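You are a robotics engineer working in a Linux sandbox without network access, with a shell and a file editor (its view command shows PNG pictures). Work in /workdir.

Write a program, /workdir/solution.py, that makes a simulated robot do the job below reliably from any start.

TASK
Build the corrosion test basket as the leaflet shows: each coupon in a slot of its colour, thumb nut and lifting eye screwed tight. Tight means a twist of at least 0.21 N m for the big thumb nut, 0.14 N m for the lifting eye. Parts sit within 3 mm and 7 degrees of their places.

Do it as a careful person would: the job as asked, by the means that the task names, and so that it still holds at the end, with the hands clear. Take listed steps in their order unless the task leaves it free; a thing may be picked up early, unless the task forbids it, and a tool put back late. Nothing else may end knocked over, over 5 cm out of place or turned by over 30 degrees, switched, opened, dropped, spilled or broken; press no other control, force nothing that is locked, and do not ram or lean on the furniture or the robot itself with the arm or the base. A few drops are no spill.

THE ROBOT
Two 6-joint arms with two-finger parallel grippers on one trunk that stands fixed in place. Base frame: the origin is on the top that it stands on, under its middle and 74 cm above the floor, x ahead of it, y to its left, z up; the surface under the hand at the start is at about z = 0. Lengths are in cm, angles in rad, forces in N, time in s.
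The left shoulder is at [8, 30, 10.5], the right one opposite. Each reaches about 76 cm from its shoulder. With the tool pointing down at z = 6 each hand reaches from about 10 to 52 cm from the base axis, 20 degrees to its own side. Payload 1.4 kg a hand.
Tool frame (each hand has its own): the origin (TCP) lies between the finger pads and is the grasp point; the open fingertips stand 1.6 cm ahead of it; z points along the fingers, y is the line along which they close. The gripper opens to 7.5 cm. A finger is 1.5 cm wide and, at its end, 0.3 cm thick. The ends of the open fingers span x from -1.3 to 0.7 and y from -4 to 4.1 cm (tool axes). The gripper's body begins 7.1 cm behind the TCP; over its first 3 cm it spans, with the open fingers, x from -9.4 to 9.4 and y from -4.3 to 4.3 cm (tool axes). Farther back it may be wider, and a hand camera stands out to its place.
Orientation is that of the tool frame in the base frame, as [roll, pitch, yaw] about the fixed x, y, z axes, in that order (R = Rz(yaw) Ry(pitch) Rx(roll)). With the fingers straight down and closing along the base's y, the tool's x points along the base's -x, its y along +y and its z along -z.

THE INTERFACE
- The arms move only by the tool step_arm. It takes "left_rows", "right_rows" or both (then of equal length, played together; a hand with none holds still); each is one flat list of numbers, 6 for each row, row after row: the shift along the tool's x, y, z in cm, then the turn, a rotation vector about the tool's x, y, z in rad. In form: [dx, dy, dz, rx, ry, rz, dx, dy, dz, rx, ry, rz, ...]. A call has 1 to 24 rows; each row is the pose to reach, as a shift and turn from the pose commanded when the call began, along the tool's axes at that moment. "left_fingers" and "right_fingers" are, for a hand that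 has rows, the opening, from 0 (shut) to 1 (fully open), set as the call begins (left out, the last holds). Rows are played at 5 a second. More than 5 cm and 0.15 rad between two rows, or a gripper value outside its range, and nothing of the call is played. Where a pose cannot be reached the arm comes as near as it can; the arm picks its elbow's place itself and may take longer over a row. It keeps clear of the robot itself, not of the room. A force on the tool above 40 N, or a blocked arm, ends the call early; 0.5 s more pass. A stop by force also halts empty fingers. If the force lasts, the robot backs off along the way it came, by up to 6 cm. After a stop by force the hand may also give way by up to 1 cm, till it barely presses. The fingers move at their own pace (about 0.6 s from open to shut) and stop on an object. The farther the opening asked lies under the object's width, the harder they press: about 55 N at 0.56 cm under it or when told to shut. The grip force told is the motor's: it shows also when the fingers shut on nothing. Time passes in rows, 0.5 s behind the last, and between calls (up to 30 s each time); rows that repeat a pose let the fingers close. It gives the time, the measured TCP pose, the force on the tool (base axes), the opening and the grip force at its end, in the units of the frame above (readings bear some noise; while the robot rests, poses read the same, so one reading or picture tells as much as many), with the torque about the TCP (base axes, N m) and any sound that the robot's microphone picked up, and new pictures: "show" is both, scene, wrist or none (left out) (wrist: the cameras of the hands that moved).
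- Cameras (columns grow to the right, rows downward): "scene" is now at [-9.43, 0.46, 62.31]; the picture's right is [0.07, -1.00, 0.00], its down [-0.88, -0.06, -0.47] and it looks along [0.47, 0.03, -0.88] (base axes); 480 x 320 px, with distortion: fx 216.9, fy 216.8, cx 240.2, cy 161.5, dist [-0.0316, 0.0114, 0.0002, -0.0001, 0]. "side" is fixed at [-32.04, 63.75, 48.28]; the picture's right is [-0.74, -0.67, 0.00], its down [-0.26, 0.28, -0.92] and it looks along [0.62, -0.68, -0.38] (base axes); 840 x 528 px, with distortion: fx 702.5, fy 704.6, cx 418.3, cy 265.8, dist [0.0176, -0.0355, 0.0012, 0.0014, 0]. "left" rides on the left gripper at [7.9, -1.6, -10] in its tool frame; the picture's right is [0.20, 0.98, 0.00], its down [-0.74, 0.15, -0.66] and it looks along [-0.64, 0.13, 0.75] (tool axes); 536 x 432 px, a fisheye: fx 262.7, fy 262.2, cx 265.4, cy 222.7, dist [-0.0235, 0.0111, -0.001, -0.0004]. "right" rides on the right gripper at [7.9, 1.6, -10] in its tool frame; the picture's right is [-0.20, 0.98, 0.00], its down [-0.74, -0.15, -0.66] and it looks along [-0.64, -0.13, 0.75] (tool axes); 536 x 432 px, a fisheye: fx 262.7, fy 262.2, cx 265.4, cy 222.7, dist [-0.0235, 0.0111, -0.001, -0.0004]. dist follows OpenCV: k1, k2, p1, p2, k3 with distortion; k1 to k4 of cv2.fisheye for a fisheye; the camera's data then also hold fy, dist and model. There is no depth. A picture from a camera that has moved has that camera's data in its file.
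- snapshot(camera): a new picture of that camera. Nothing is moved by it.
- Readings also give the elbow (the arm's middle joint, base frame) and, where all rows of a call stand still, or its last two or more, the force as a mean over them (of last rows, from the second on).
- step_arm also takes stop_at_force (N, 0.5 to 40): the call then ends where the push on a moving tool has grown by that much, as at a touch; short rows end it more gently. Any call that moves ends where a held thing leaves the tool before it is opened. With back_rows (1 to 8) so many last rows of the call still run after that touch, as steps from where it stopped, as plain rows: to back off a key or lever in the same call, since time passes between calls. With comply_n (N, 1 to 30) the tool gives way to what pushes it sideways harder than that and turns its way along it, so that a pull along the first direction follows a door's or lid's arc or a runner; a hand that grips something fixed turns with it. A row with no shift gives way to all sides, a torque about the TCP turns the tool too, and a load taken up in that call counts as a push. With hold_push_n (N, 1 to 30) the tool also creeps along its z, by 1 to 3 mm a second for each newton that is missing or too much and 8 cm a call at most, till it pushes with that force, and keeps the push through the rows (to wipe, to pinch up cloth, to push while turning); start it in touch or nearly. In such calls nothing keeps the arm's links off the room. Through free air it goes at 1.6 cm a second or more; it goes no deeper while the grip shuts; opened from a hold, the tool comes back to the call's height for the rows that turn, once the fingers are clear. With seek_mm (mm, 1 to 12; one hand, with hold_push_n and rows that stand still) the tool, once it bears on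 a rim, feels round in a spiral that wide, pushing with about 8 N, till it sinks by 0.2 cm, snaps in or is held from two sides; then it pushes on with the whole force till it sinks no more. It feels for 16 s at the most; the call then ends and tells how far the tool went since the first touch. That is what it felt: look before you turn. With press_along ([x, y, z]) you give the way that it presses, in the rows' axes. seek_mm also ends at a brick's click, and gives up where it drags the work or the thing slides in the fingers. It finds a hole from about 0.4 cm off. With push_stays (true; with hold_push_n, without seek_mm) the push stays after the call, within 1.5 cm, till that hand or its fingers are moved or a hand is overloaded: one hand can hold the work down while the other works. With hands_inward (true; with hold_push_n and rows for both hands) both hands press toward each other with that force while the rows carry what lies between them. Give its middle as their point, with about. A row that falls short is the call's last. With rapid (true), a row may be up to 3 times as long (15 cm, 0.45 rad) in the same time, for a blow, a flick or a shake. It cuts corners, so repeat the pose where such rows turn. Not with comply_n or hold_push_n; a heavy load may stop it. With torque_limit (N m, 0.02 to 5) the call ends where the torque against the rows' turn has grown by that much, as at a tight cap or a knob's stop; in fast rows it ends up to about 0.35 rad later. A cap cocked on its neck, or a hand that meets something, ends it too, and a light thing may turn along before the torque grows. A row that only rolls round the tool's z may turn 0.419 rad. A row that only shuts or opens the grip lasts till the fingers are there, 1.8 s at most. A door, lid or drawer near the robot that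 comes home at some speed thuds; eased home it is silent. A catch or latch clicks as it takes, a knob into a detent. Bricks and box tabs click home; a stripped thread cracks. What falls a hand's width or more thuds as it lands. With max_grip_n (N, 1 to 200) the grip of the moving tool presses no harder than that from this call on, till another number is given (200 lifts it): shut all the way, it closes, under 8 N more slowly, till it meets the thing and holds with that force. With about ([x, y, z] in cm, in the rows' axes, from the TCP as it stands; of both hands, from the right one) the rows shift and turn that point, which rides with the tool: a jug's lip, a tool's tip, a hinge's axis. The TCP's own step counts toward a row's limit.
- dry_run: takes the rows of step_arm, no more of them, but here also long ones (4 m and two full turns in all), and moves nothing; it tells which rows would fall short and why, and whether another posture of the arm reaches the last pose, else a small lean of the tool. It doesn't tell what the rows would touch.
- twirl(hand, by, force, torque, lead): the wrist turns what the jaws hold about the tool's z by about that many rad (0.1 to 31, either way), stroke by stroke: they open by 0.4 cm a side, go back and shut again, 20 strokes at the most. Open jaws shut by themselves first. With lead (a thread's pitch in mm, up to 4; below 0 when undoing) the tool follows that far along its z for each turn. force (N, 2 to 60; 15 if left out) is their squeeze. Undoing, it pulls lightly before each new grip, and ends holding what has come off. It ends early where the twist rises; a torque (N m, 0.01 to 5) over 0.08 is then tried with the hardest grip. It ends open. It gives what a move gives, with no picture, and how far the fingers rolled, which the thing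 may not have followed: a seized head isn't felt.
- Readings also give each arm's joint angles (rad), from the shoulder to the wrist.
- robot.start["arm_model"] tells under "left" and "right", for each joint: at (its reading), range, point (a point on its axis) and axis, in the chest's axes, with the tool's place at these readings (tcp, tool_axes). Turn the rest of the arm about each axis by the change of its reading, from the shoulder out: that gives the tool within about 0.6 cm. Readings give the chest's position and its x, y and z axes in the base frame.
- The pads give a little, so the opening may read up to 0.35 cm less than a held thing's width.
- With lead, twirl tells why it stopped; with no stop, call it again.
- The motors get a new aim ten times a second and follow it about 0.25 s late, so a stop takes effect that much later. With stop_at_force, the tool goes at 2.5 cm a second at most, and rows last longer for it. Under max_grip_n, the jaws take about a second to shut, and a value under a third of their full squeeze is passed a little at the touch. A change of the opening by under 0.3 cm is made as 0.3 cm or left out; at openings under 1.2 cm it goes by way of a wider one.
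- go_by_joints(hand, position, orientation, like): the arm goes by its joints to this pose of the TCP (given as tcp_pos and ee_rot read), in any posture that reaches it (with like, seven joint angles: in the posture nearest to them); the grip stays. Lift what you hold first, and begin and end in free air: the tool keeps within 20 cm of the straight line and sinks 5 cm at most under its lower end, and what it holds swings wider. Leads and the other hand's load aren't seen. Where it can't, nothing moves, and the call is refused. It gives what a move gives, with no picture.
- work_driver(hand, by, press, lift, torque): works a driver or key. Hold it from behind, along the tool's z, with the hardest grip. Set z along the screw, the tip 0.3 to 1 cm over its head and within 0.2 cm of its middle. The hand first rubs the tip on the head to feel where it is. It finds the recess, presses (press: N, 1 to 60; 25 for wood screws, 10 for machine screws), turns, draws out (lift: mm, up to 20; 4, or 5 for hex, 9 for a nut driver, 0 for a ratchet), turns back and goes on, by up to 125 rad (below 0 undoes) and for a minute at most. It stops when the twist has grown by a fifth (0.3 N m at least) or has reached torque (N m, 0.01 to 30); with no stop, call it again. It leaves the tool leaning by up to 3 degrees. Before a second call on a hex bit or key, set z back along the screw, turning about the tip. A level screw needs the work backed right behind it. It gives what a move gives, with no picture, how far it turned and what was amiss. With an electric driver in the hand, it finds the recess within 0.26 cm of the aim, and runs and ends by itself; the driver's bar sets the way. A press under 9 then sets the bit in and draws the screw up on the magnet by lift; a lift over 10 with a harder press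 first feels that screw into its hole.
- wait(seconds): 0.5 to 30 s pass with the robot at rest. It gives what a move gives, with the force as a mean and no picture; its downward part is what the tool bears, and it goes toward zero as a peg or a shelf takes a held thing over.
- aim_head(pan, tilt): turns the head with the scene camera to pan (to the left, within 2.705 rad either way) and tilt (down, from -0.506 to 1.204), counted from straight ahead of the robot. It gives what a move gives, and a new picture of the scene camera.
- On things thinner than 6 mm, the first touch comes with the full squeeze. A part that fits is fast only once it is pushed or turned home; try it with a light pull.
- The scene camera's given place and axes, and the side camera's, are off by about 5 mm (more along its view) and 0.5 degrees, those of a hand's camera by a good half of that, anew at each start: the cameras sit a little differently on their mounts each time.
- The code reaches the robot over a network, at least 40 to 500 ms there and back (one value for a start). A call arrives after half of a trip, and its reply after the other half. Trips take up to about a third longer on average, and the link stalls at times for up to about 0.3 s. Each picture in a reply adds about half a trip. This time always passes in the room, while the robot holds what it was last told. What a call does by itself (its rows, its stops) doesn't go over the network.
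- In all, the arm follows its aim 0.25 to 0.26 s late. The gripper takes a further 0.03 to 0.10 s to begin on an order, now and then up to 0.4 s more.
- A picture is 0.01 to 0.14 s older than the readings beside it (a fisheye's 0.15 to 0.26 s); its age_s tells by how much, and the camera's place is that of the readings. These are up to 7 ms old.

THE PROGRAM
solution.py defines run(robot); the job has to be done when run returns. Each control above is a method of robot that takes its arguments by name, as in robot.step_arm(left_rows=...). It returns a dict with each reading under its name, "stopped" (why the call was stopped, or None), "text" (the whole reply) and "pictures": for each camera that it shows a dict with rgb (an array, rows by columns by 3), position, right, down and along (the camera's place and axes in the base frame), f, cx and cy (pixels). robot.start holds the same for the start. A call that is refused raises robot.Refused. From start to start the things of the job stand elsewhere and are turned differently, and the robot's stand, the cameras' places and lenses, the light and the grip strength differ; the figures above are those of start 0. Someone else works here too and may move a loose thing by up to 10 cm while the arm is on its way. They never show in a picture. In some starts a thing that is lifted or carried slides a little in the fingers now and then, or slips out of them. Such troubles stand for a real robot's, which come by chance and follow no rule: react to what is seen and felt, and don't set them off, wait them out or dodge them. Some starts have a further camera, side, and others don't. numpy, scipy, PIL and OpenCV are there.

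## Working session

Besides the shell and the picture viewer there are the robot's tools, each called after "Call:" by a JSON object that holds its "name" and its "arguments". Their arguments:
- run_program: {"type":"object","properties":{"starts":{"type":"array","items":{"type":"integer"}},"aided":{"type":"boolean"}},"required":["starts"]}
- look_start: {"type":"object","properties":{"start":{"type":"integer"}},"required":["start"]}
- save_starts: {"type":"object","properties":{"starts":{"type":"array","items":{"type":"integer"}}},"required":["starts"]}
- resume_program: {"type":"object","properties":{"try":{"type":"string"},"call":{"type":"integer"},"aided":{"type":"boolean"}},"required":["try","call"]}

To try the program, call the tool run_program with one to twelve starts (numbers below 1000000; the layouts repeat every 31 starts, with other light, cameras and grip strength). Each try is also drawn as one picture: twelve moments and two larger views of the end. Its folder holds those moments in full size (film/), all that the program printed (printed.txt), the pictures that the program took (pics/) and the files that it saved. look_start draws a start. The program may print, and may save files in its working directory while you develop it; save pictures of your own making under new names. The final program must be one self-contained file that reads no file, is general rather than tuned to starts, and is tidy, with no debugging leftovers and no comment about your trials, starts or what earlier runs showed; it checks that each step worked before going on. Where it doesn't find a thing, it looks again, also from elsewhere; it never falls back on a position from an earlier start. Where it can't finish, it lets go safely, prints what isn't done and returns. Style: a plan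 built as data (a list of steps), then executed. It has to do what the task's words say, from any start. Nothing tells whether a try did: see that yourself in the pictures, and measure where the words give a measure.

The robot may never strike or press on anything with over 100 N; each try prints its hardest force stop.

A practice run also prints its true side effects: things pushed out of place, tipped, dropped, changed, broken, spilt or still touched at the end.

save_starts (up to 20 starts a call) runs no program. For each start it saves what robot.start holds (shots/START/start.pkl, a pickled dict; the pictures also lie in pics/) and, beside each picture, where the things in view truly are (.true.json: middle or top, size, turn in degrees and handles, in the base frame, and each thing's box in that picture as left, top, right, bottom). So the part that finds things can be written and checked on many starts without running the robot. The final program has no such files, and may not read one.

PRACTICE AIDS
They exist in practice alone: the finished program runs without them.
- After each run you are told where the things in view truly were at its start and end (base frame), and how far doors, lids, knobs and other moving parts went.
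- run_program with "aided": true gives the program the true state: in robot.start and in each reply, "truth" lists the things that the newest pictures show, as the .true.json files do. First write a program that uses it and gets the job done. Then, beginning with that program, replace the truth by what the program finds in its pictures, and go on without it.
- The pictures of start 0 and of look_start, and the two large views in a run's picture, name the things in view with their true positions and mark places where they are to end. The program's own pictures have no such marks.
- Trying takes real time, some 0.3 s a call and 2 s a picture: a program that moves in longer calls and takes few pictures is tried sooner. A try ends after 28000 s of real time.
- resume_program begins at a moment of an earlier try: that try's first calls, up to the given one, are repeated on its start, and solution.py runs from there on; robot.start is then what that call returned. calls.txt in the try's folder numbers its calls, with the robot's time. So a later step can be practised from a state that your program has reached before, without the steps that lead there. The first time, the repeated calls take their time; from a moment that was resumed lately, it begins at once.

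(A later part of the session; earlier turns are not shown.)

View /workdir/scratch/h260.png

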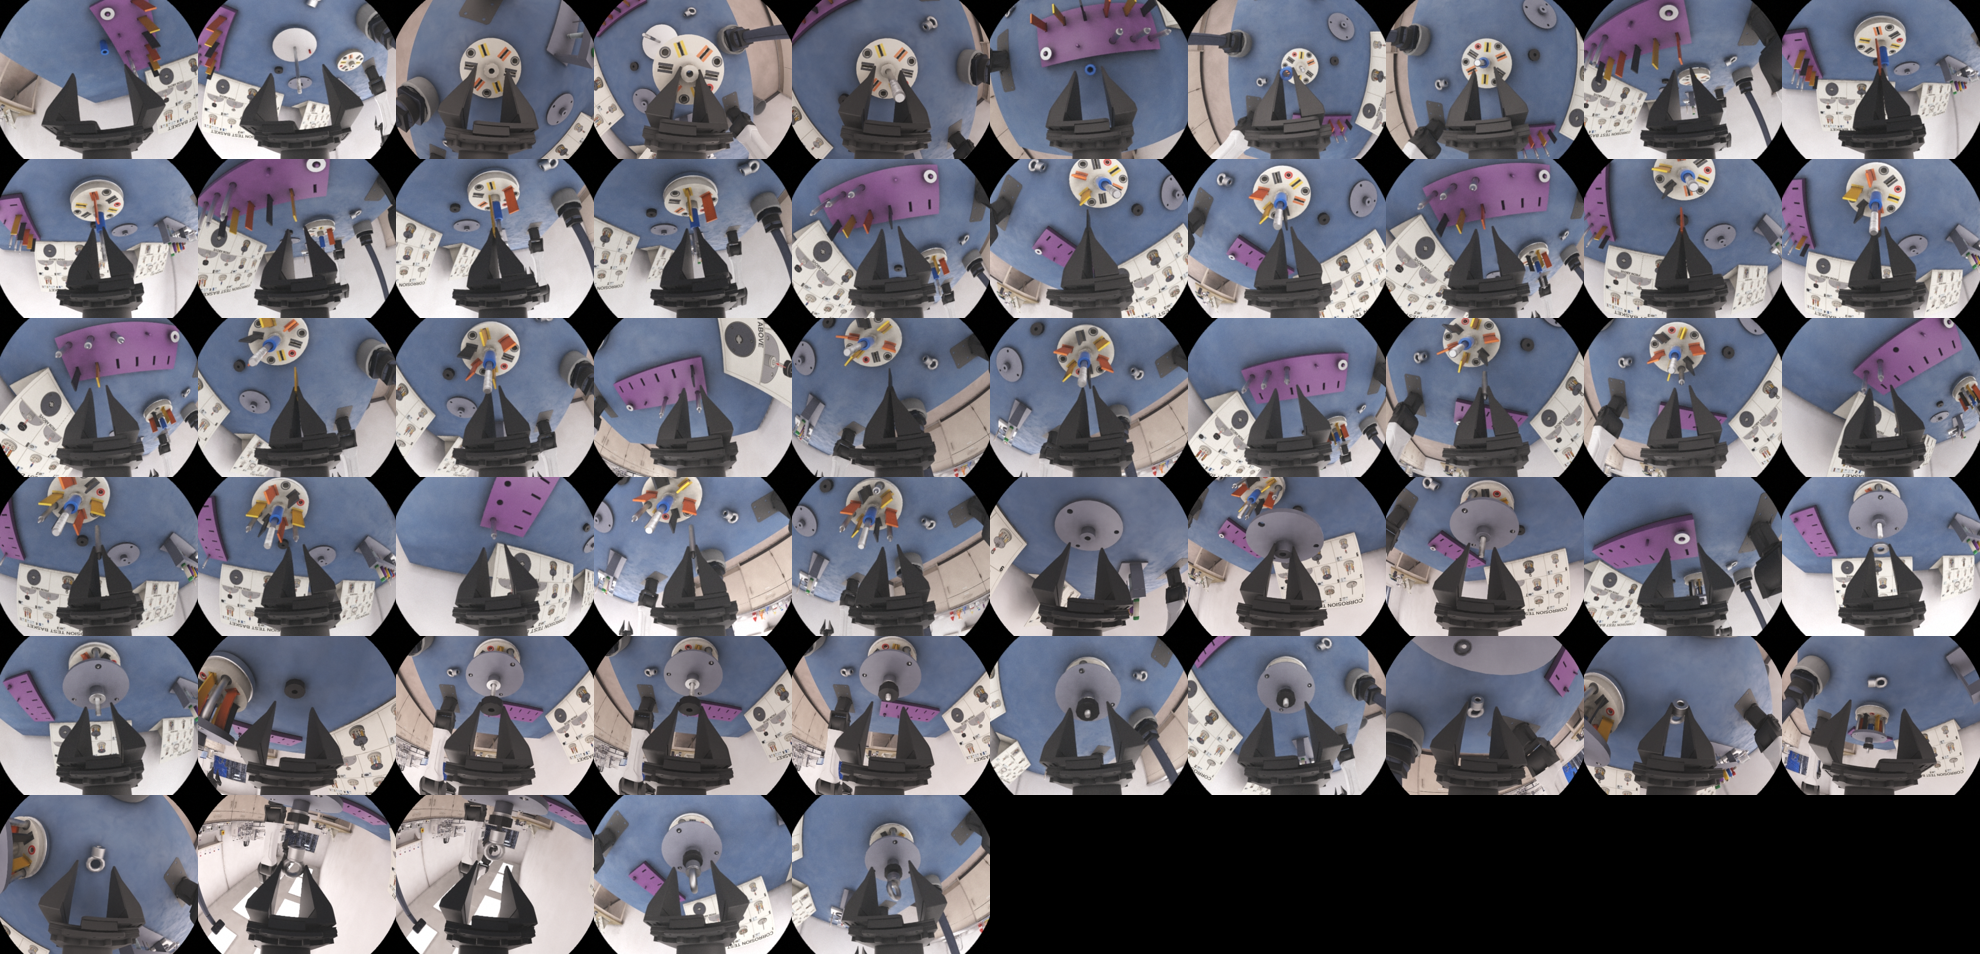

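View /workdir/scratch/h262.png

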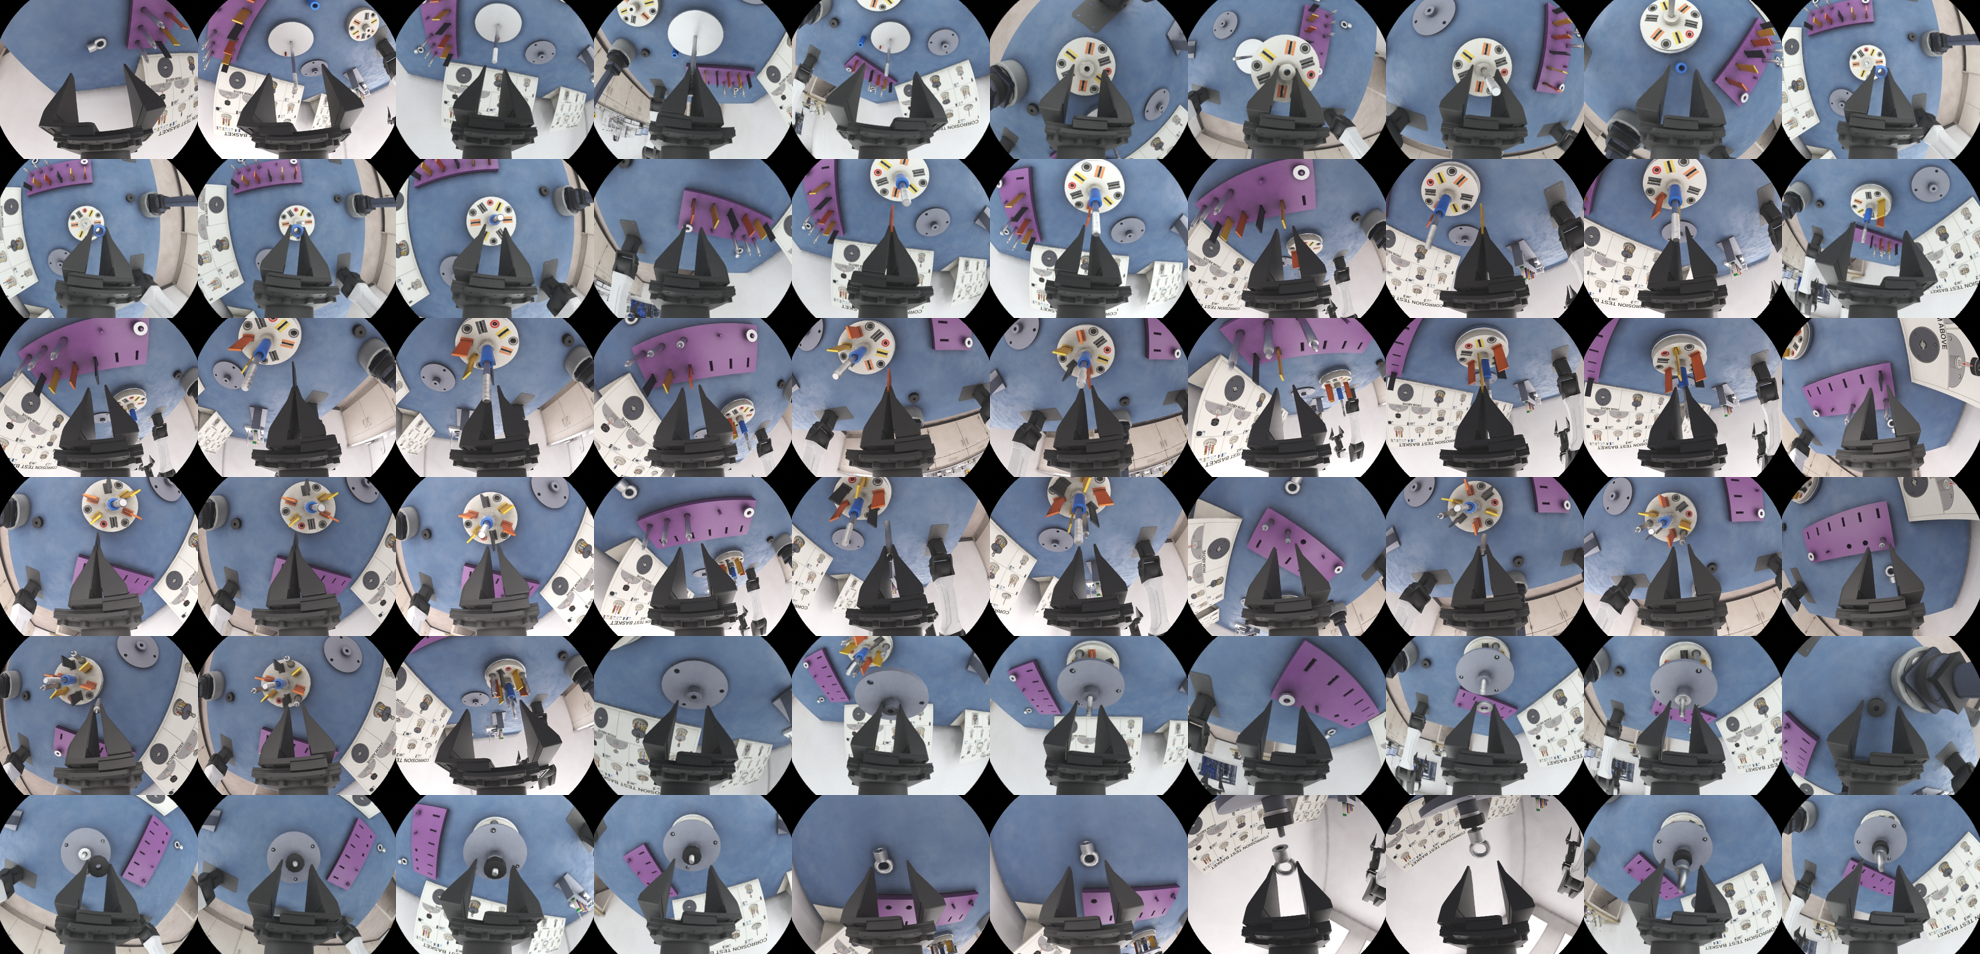

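View /workdir/scratch/h264.png

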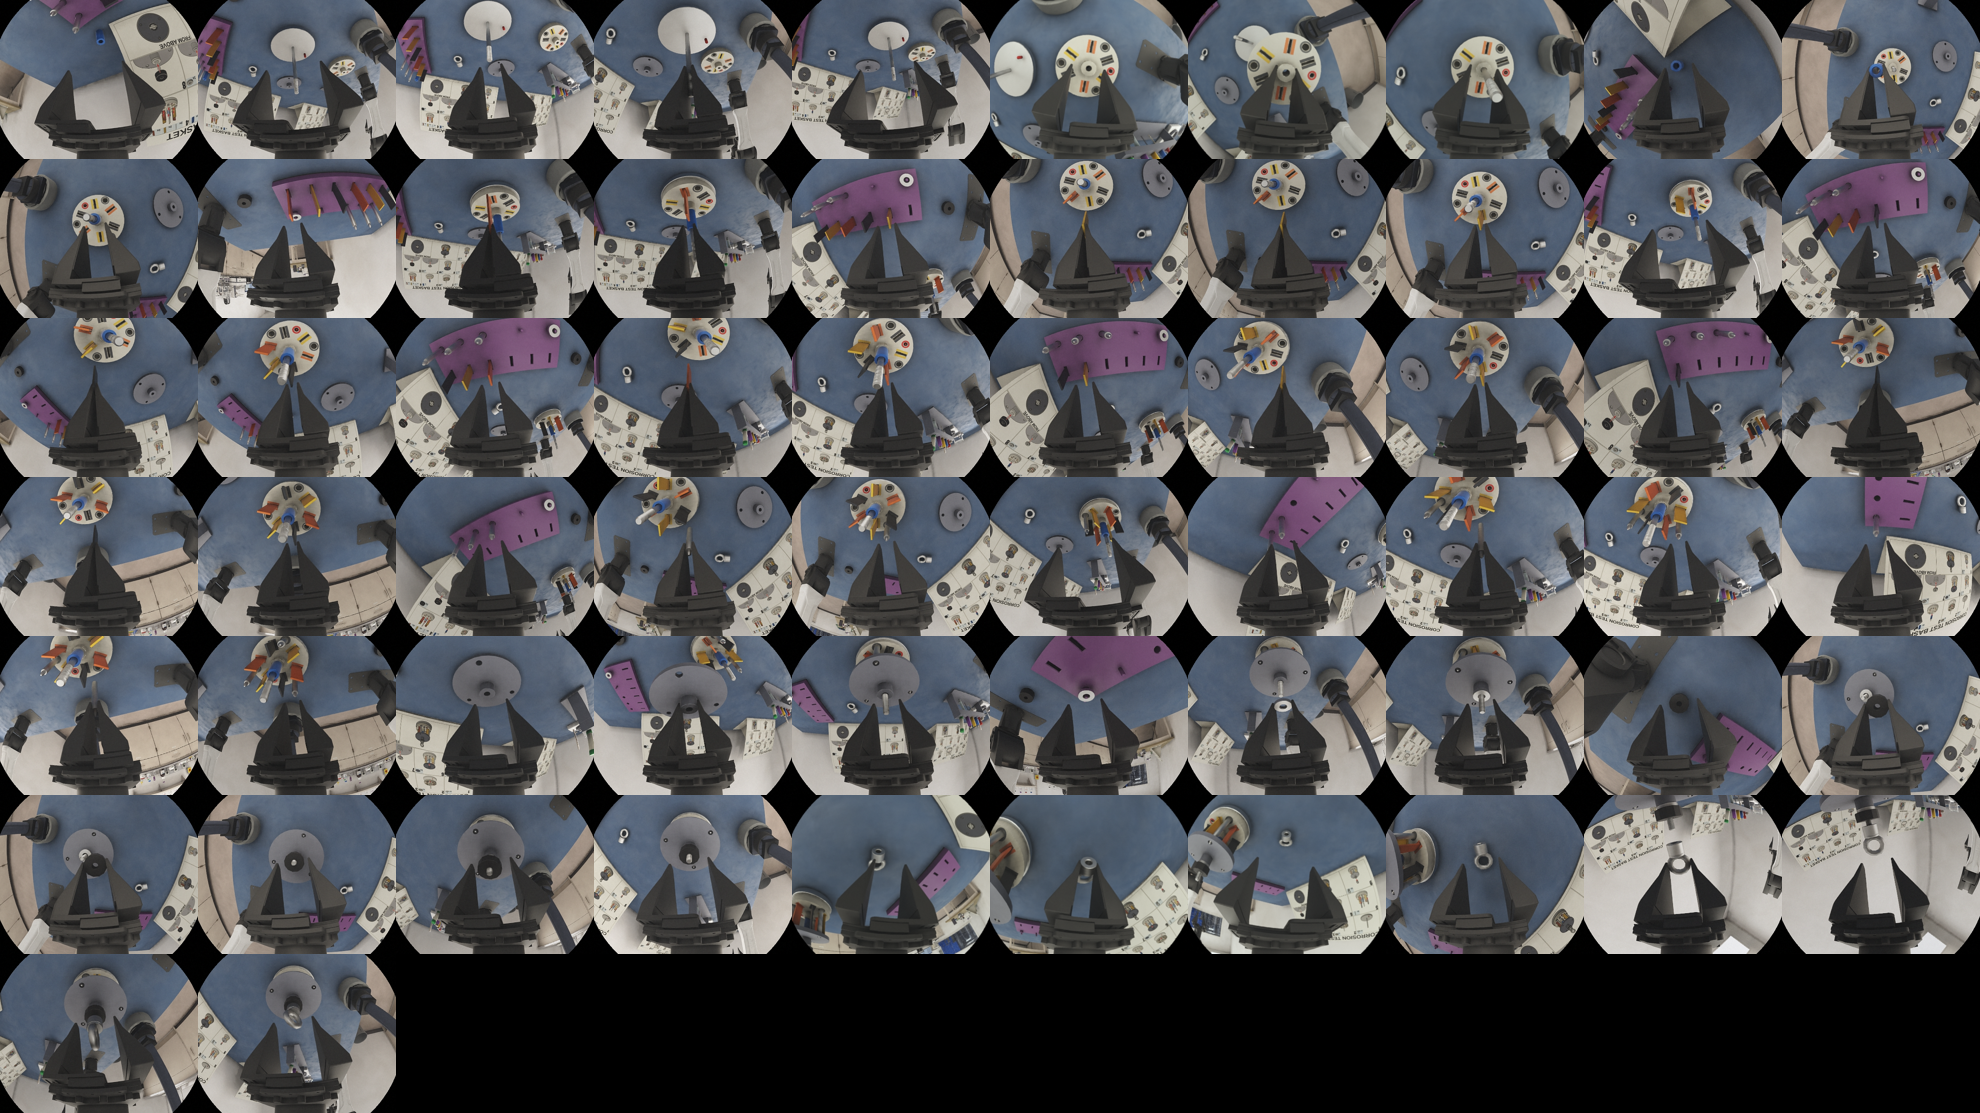

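View /workdir/scratch/h265.png

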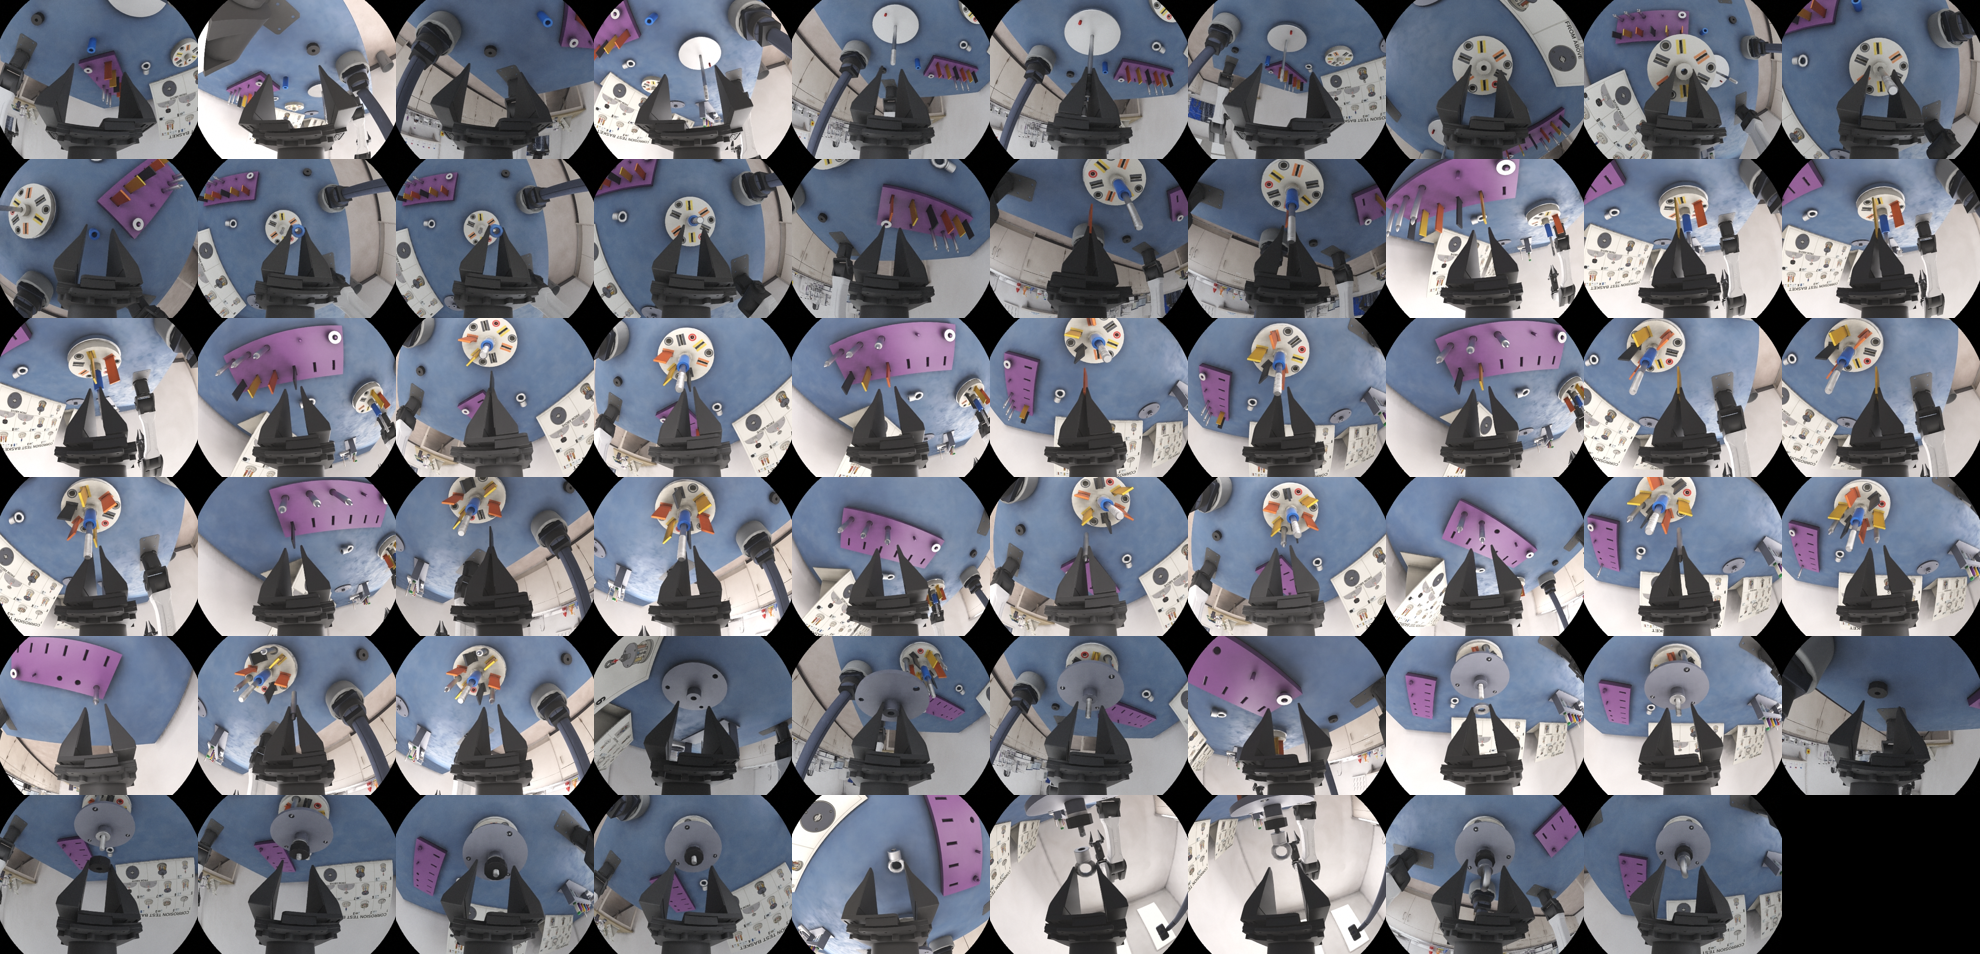

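View /workdir/scratch/h266.png

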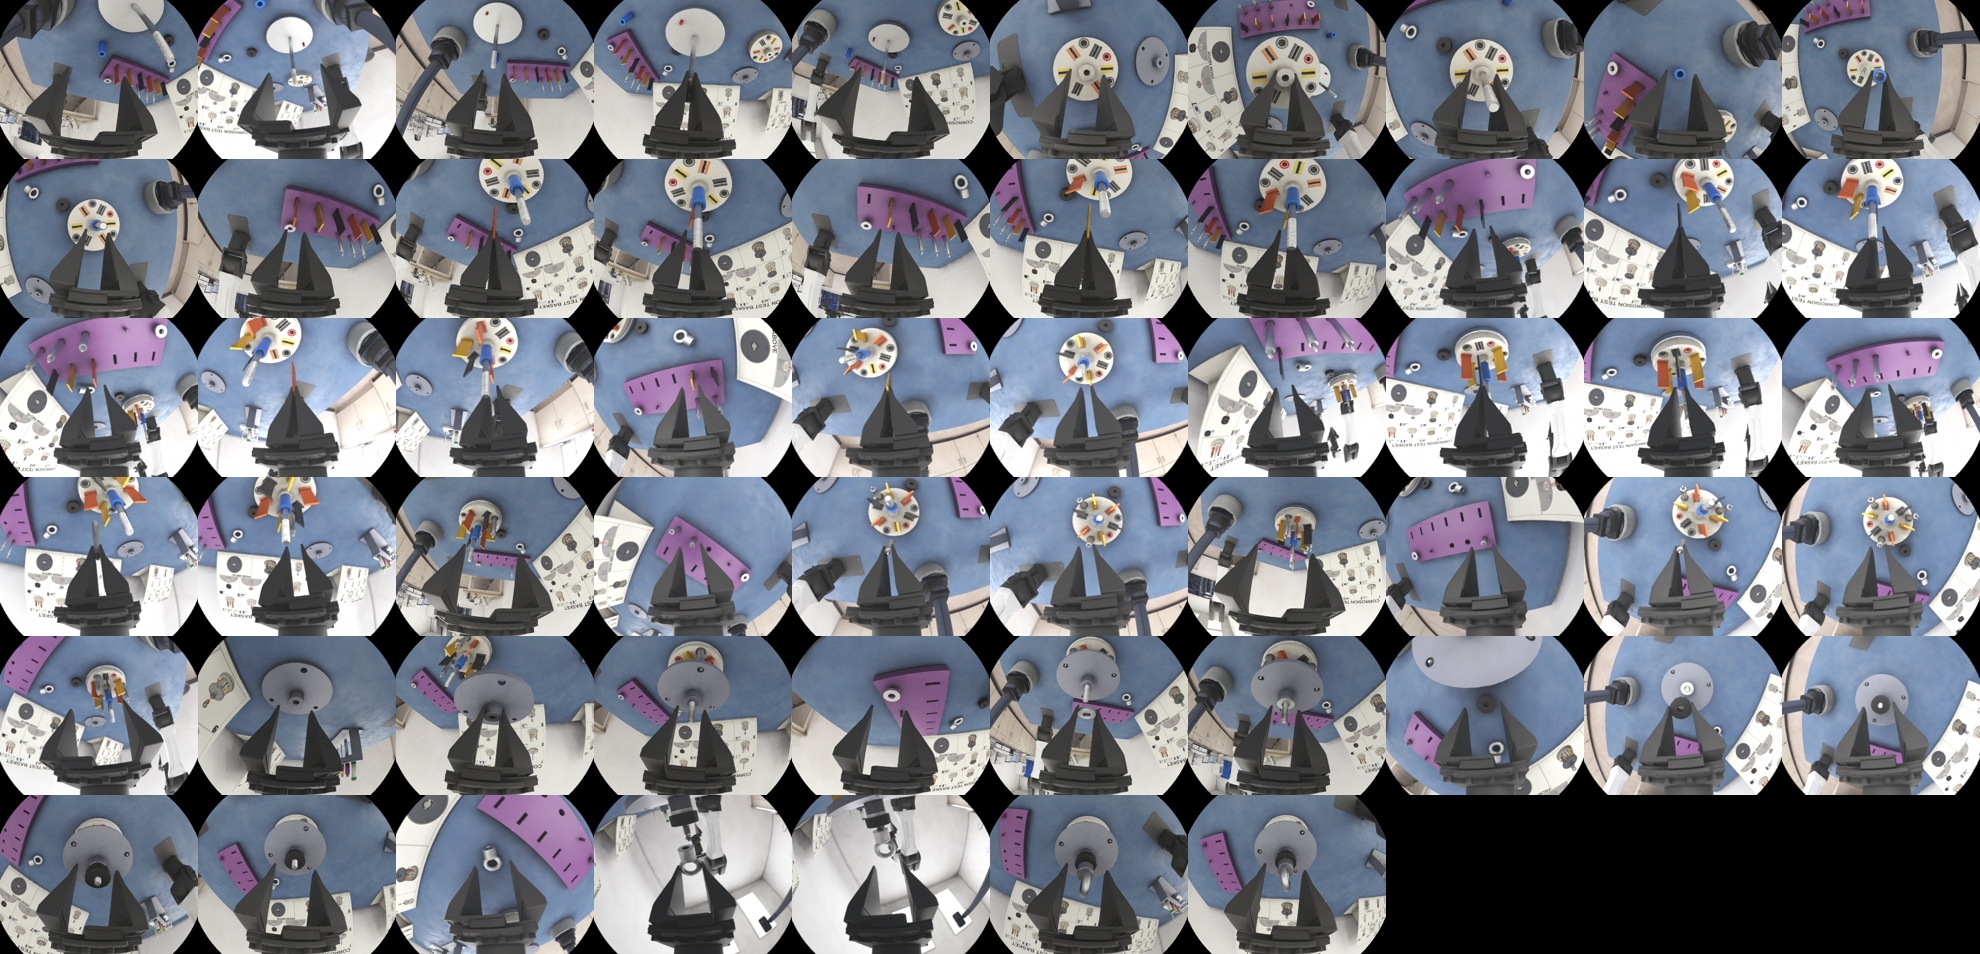

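View /workdir/scratch/h267.png

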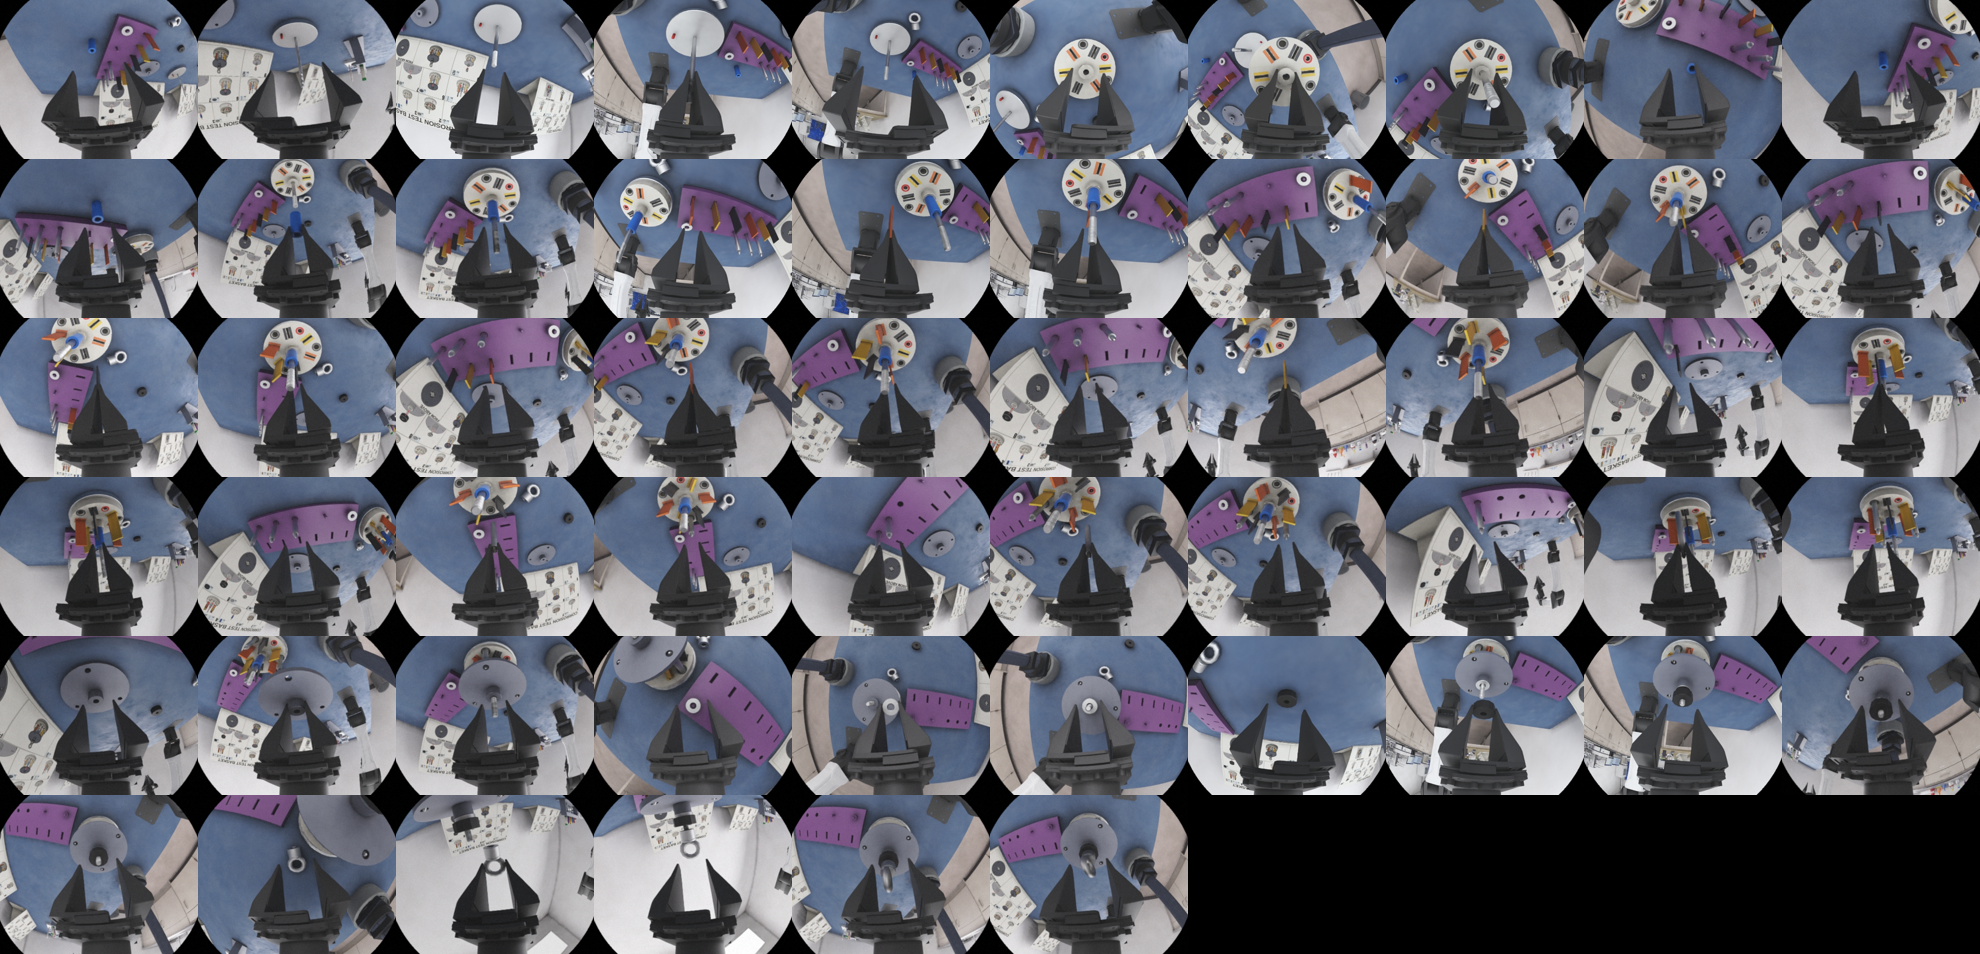

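View /workdir/scratch/h268.png

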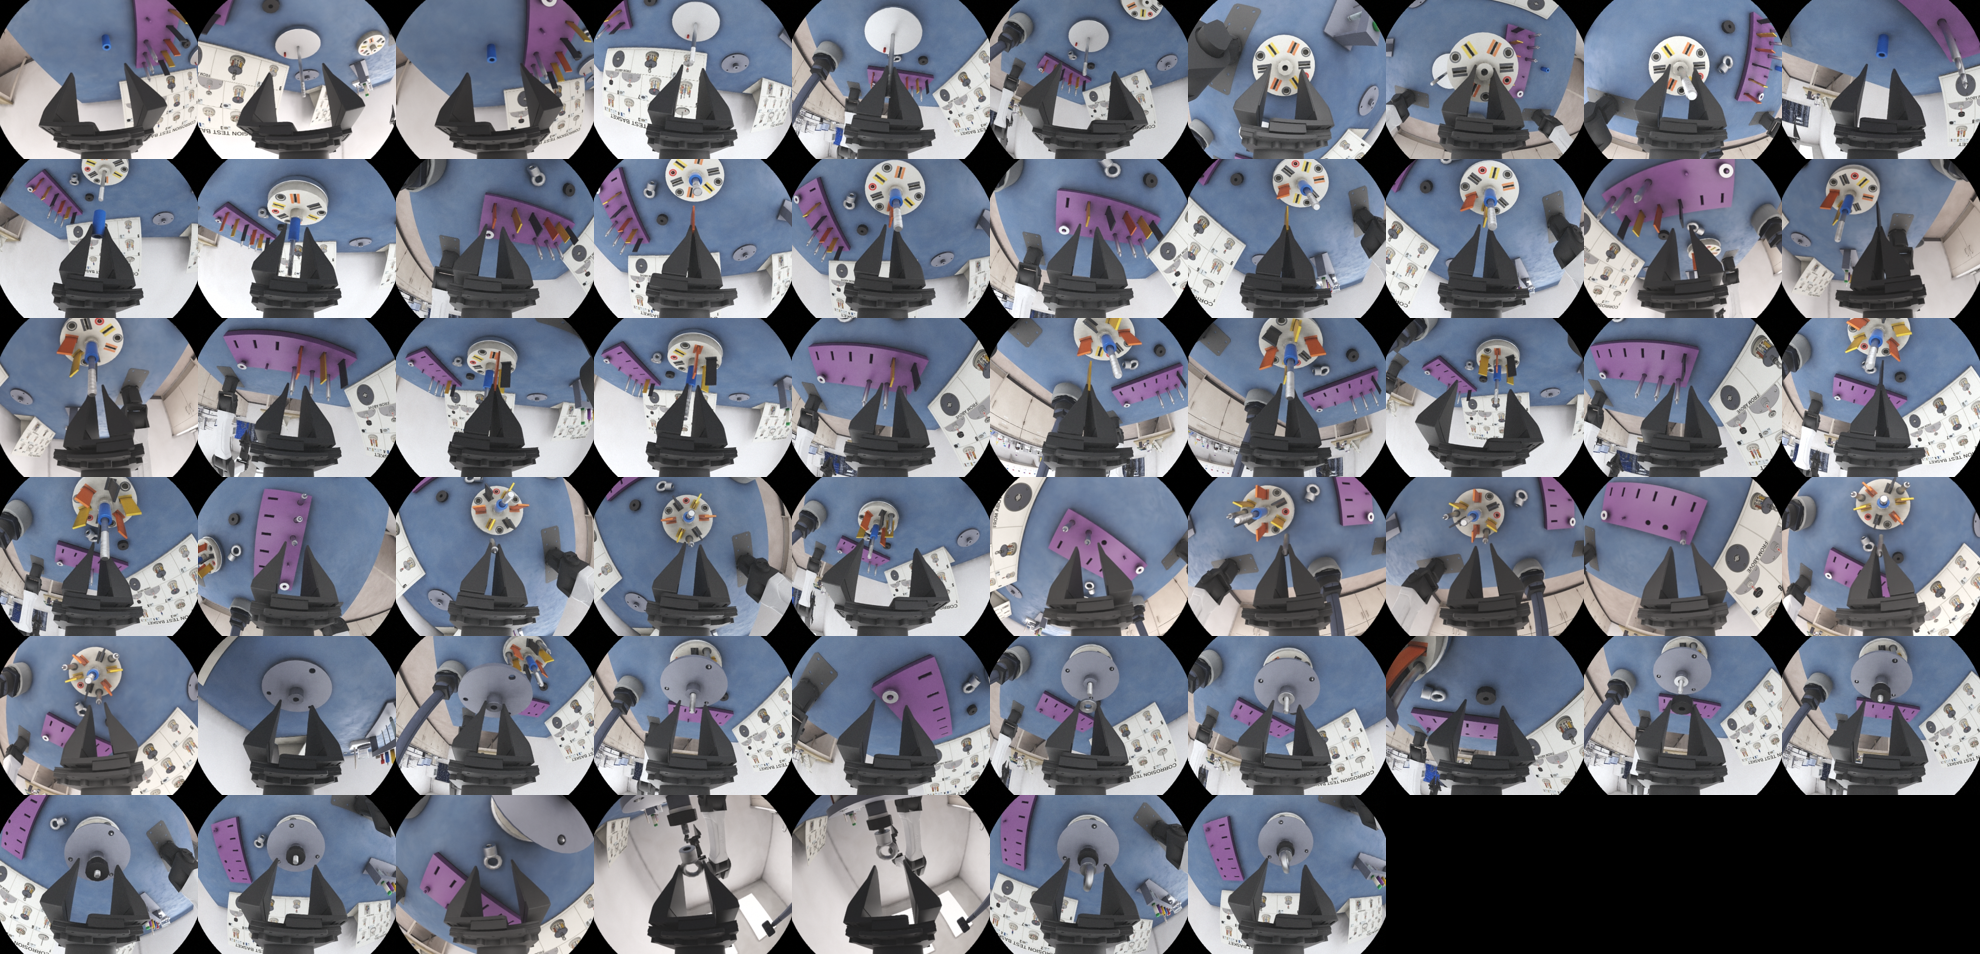

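View /workdir/scratch/h269.png

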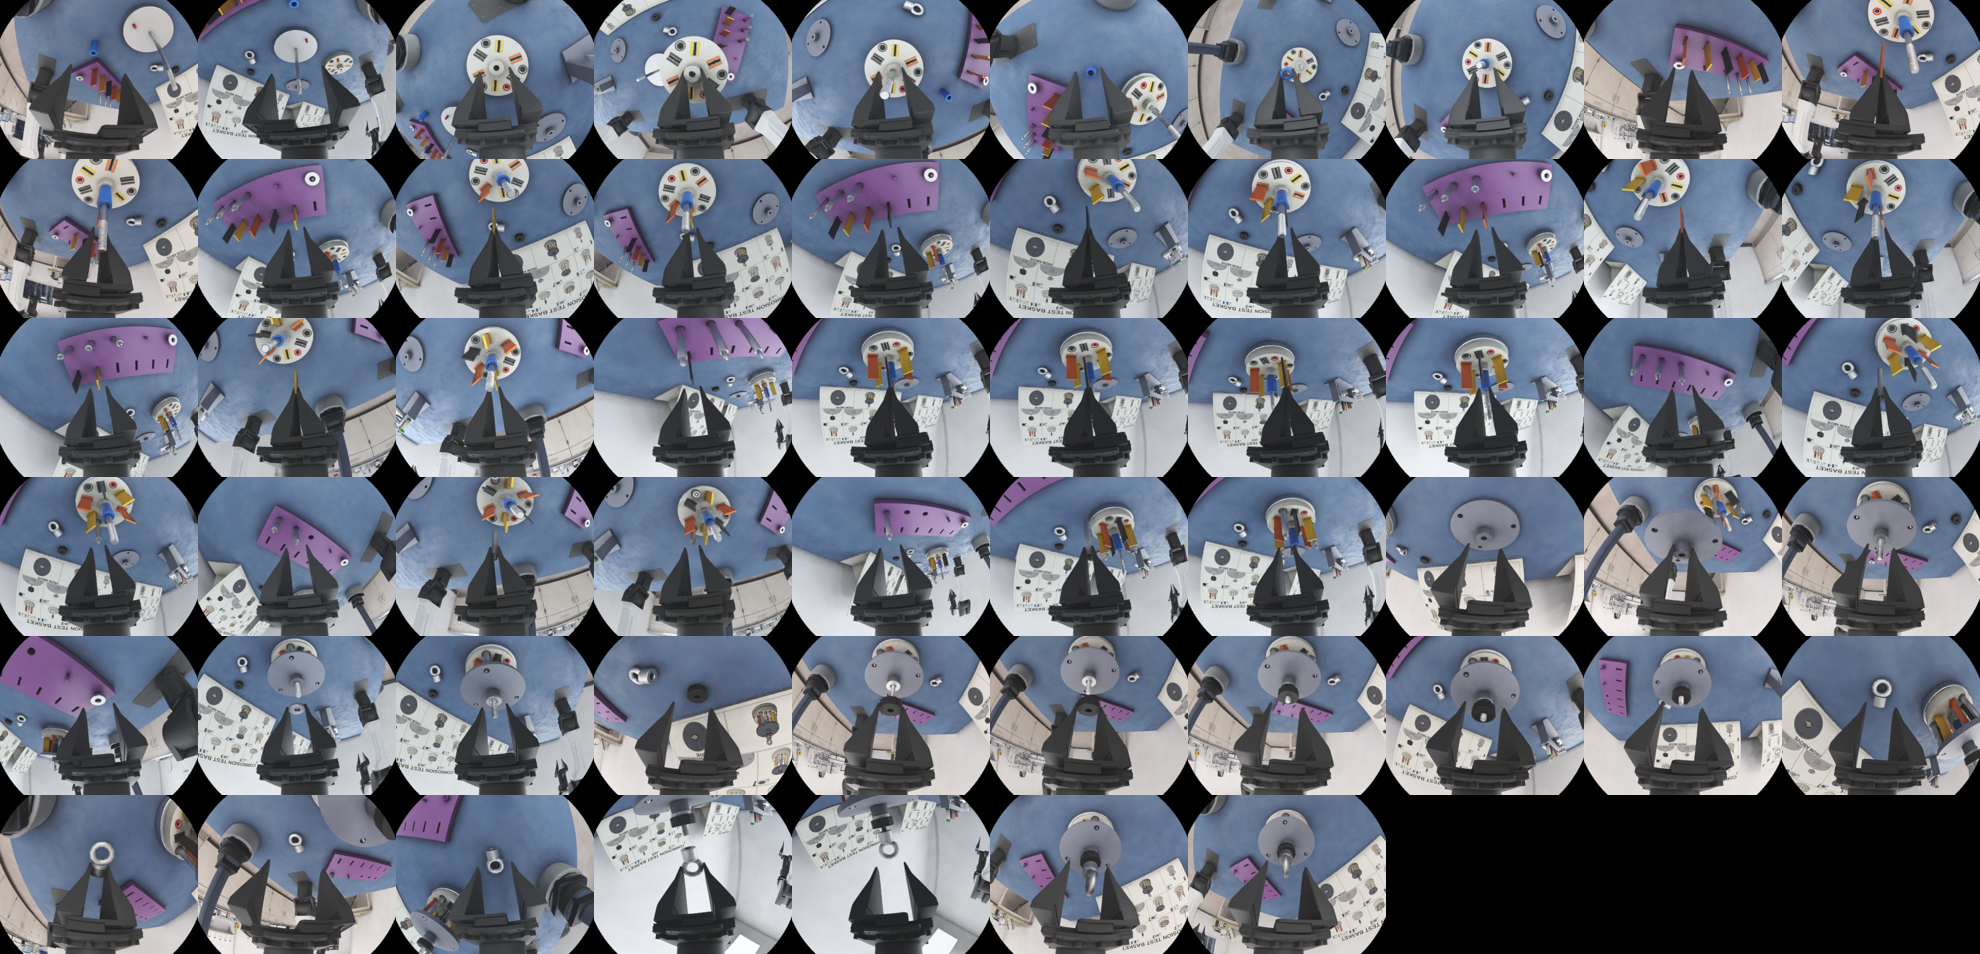

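View /workdir/scratch/h270.png

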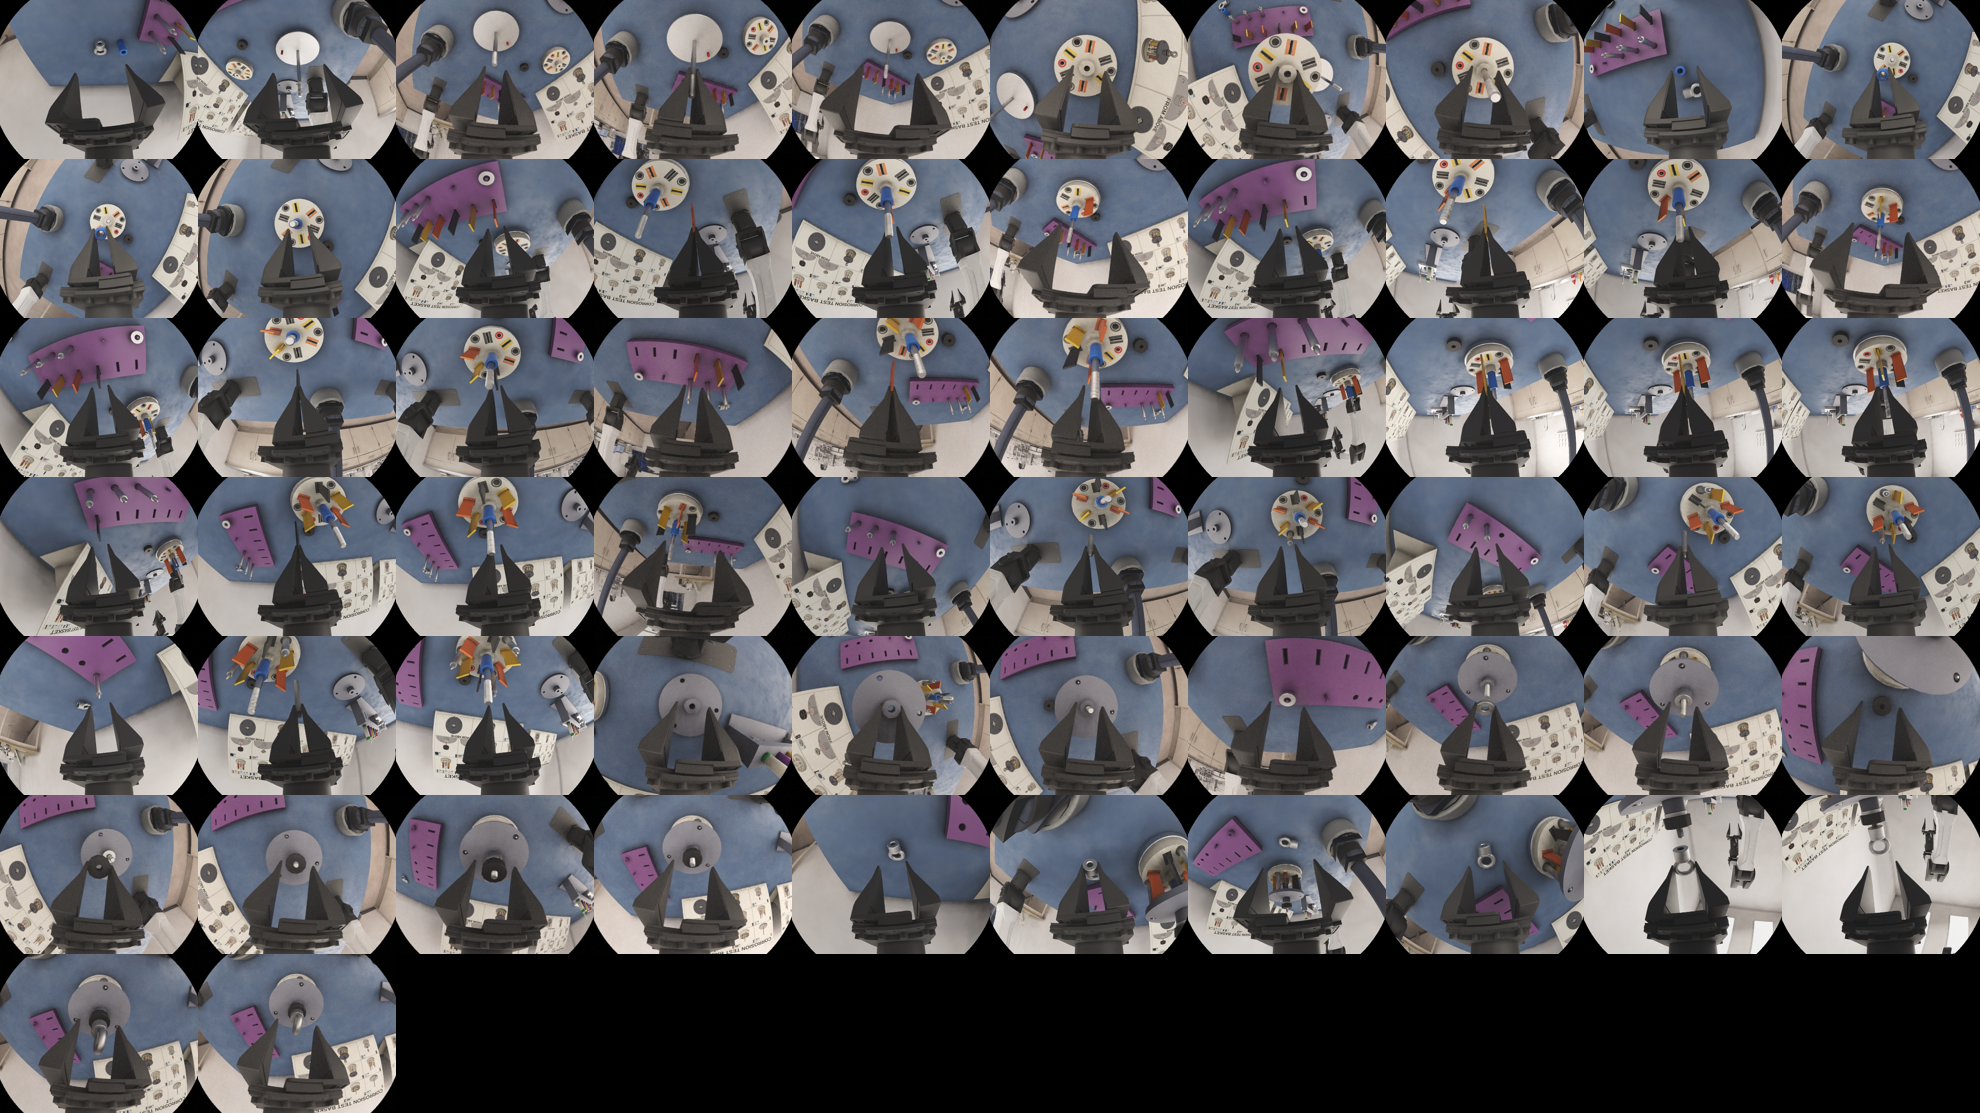

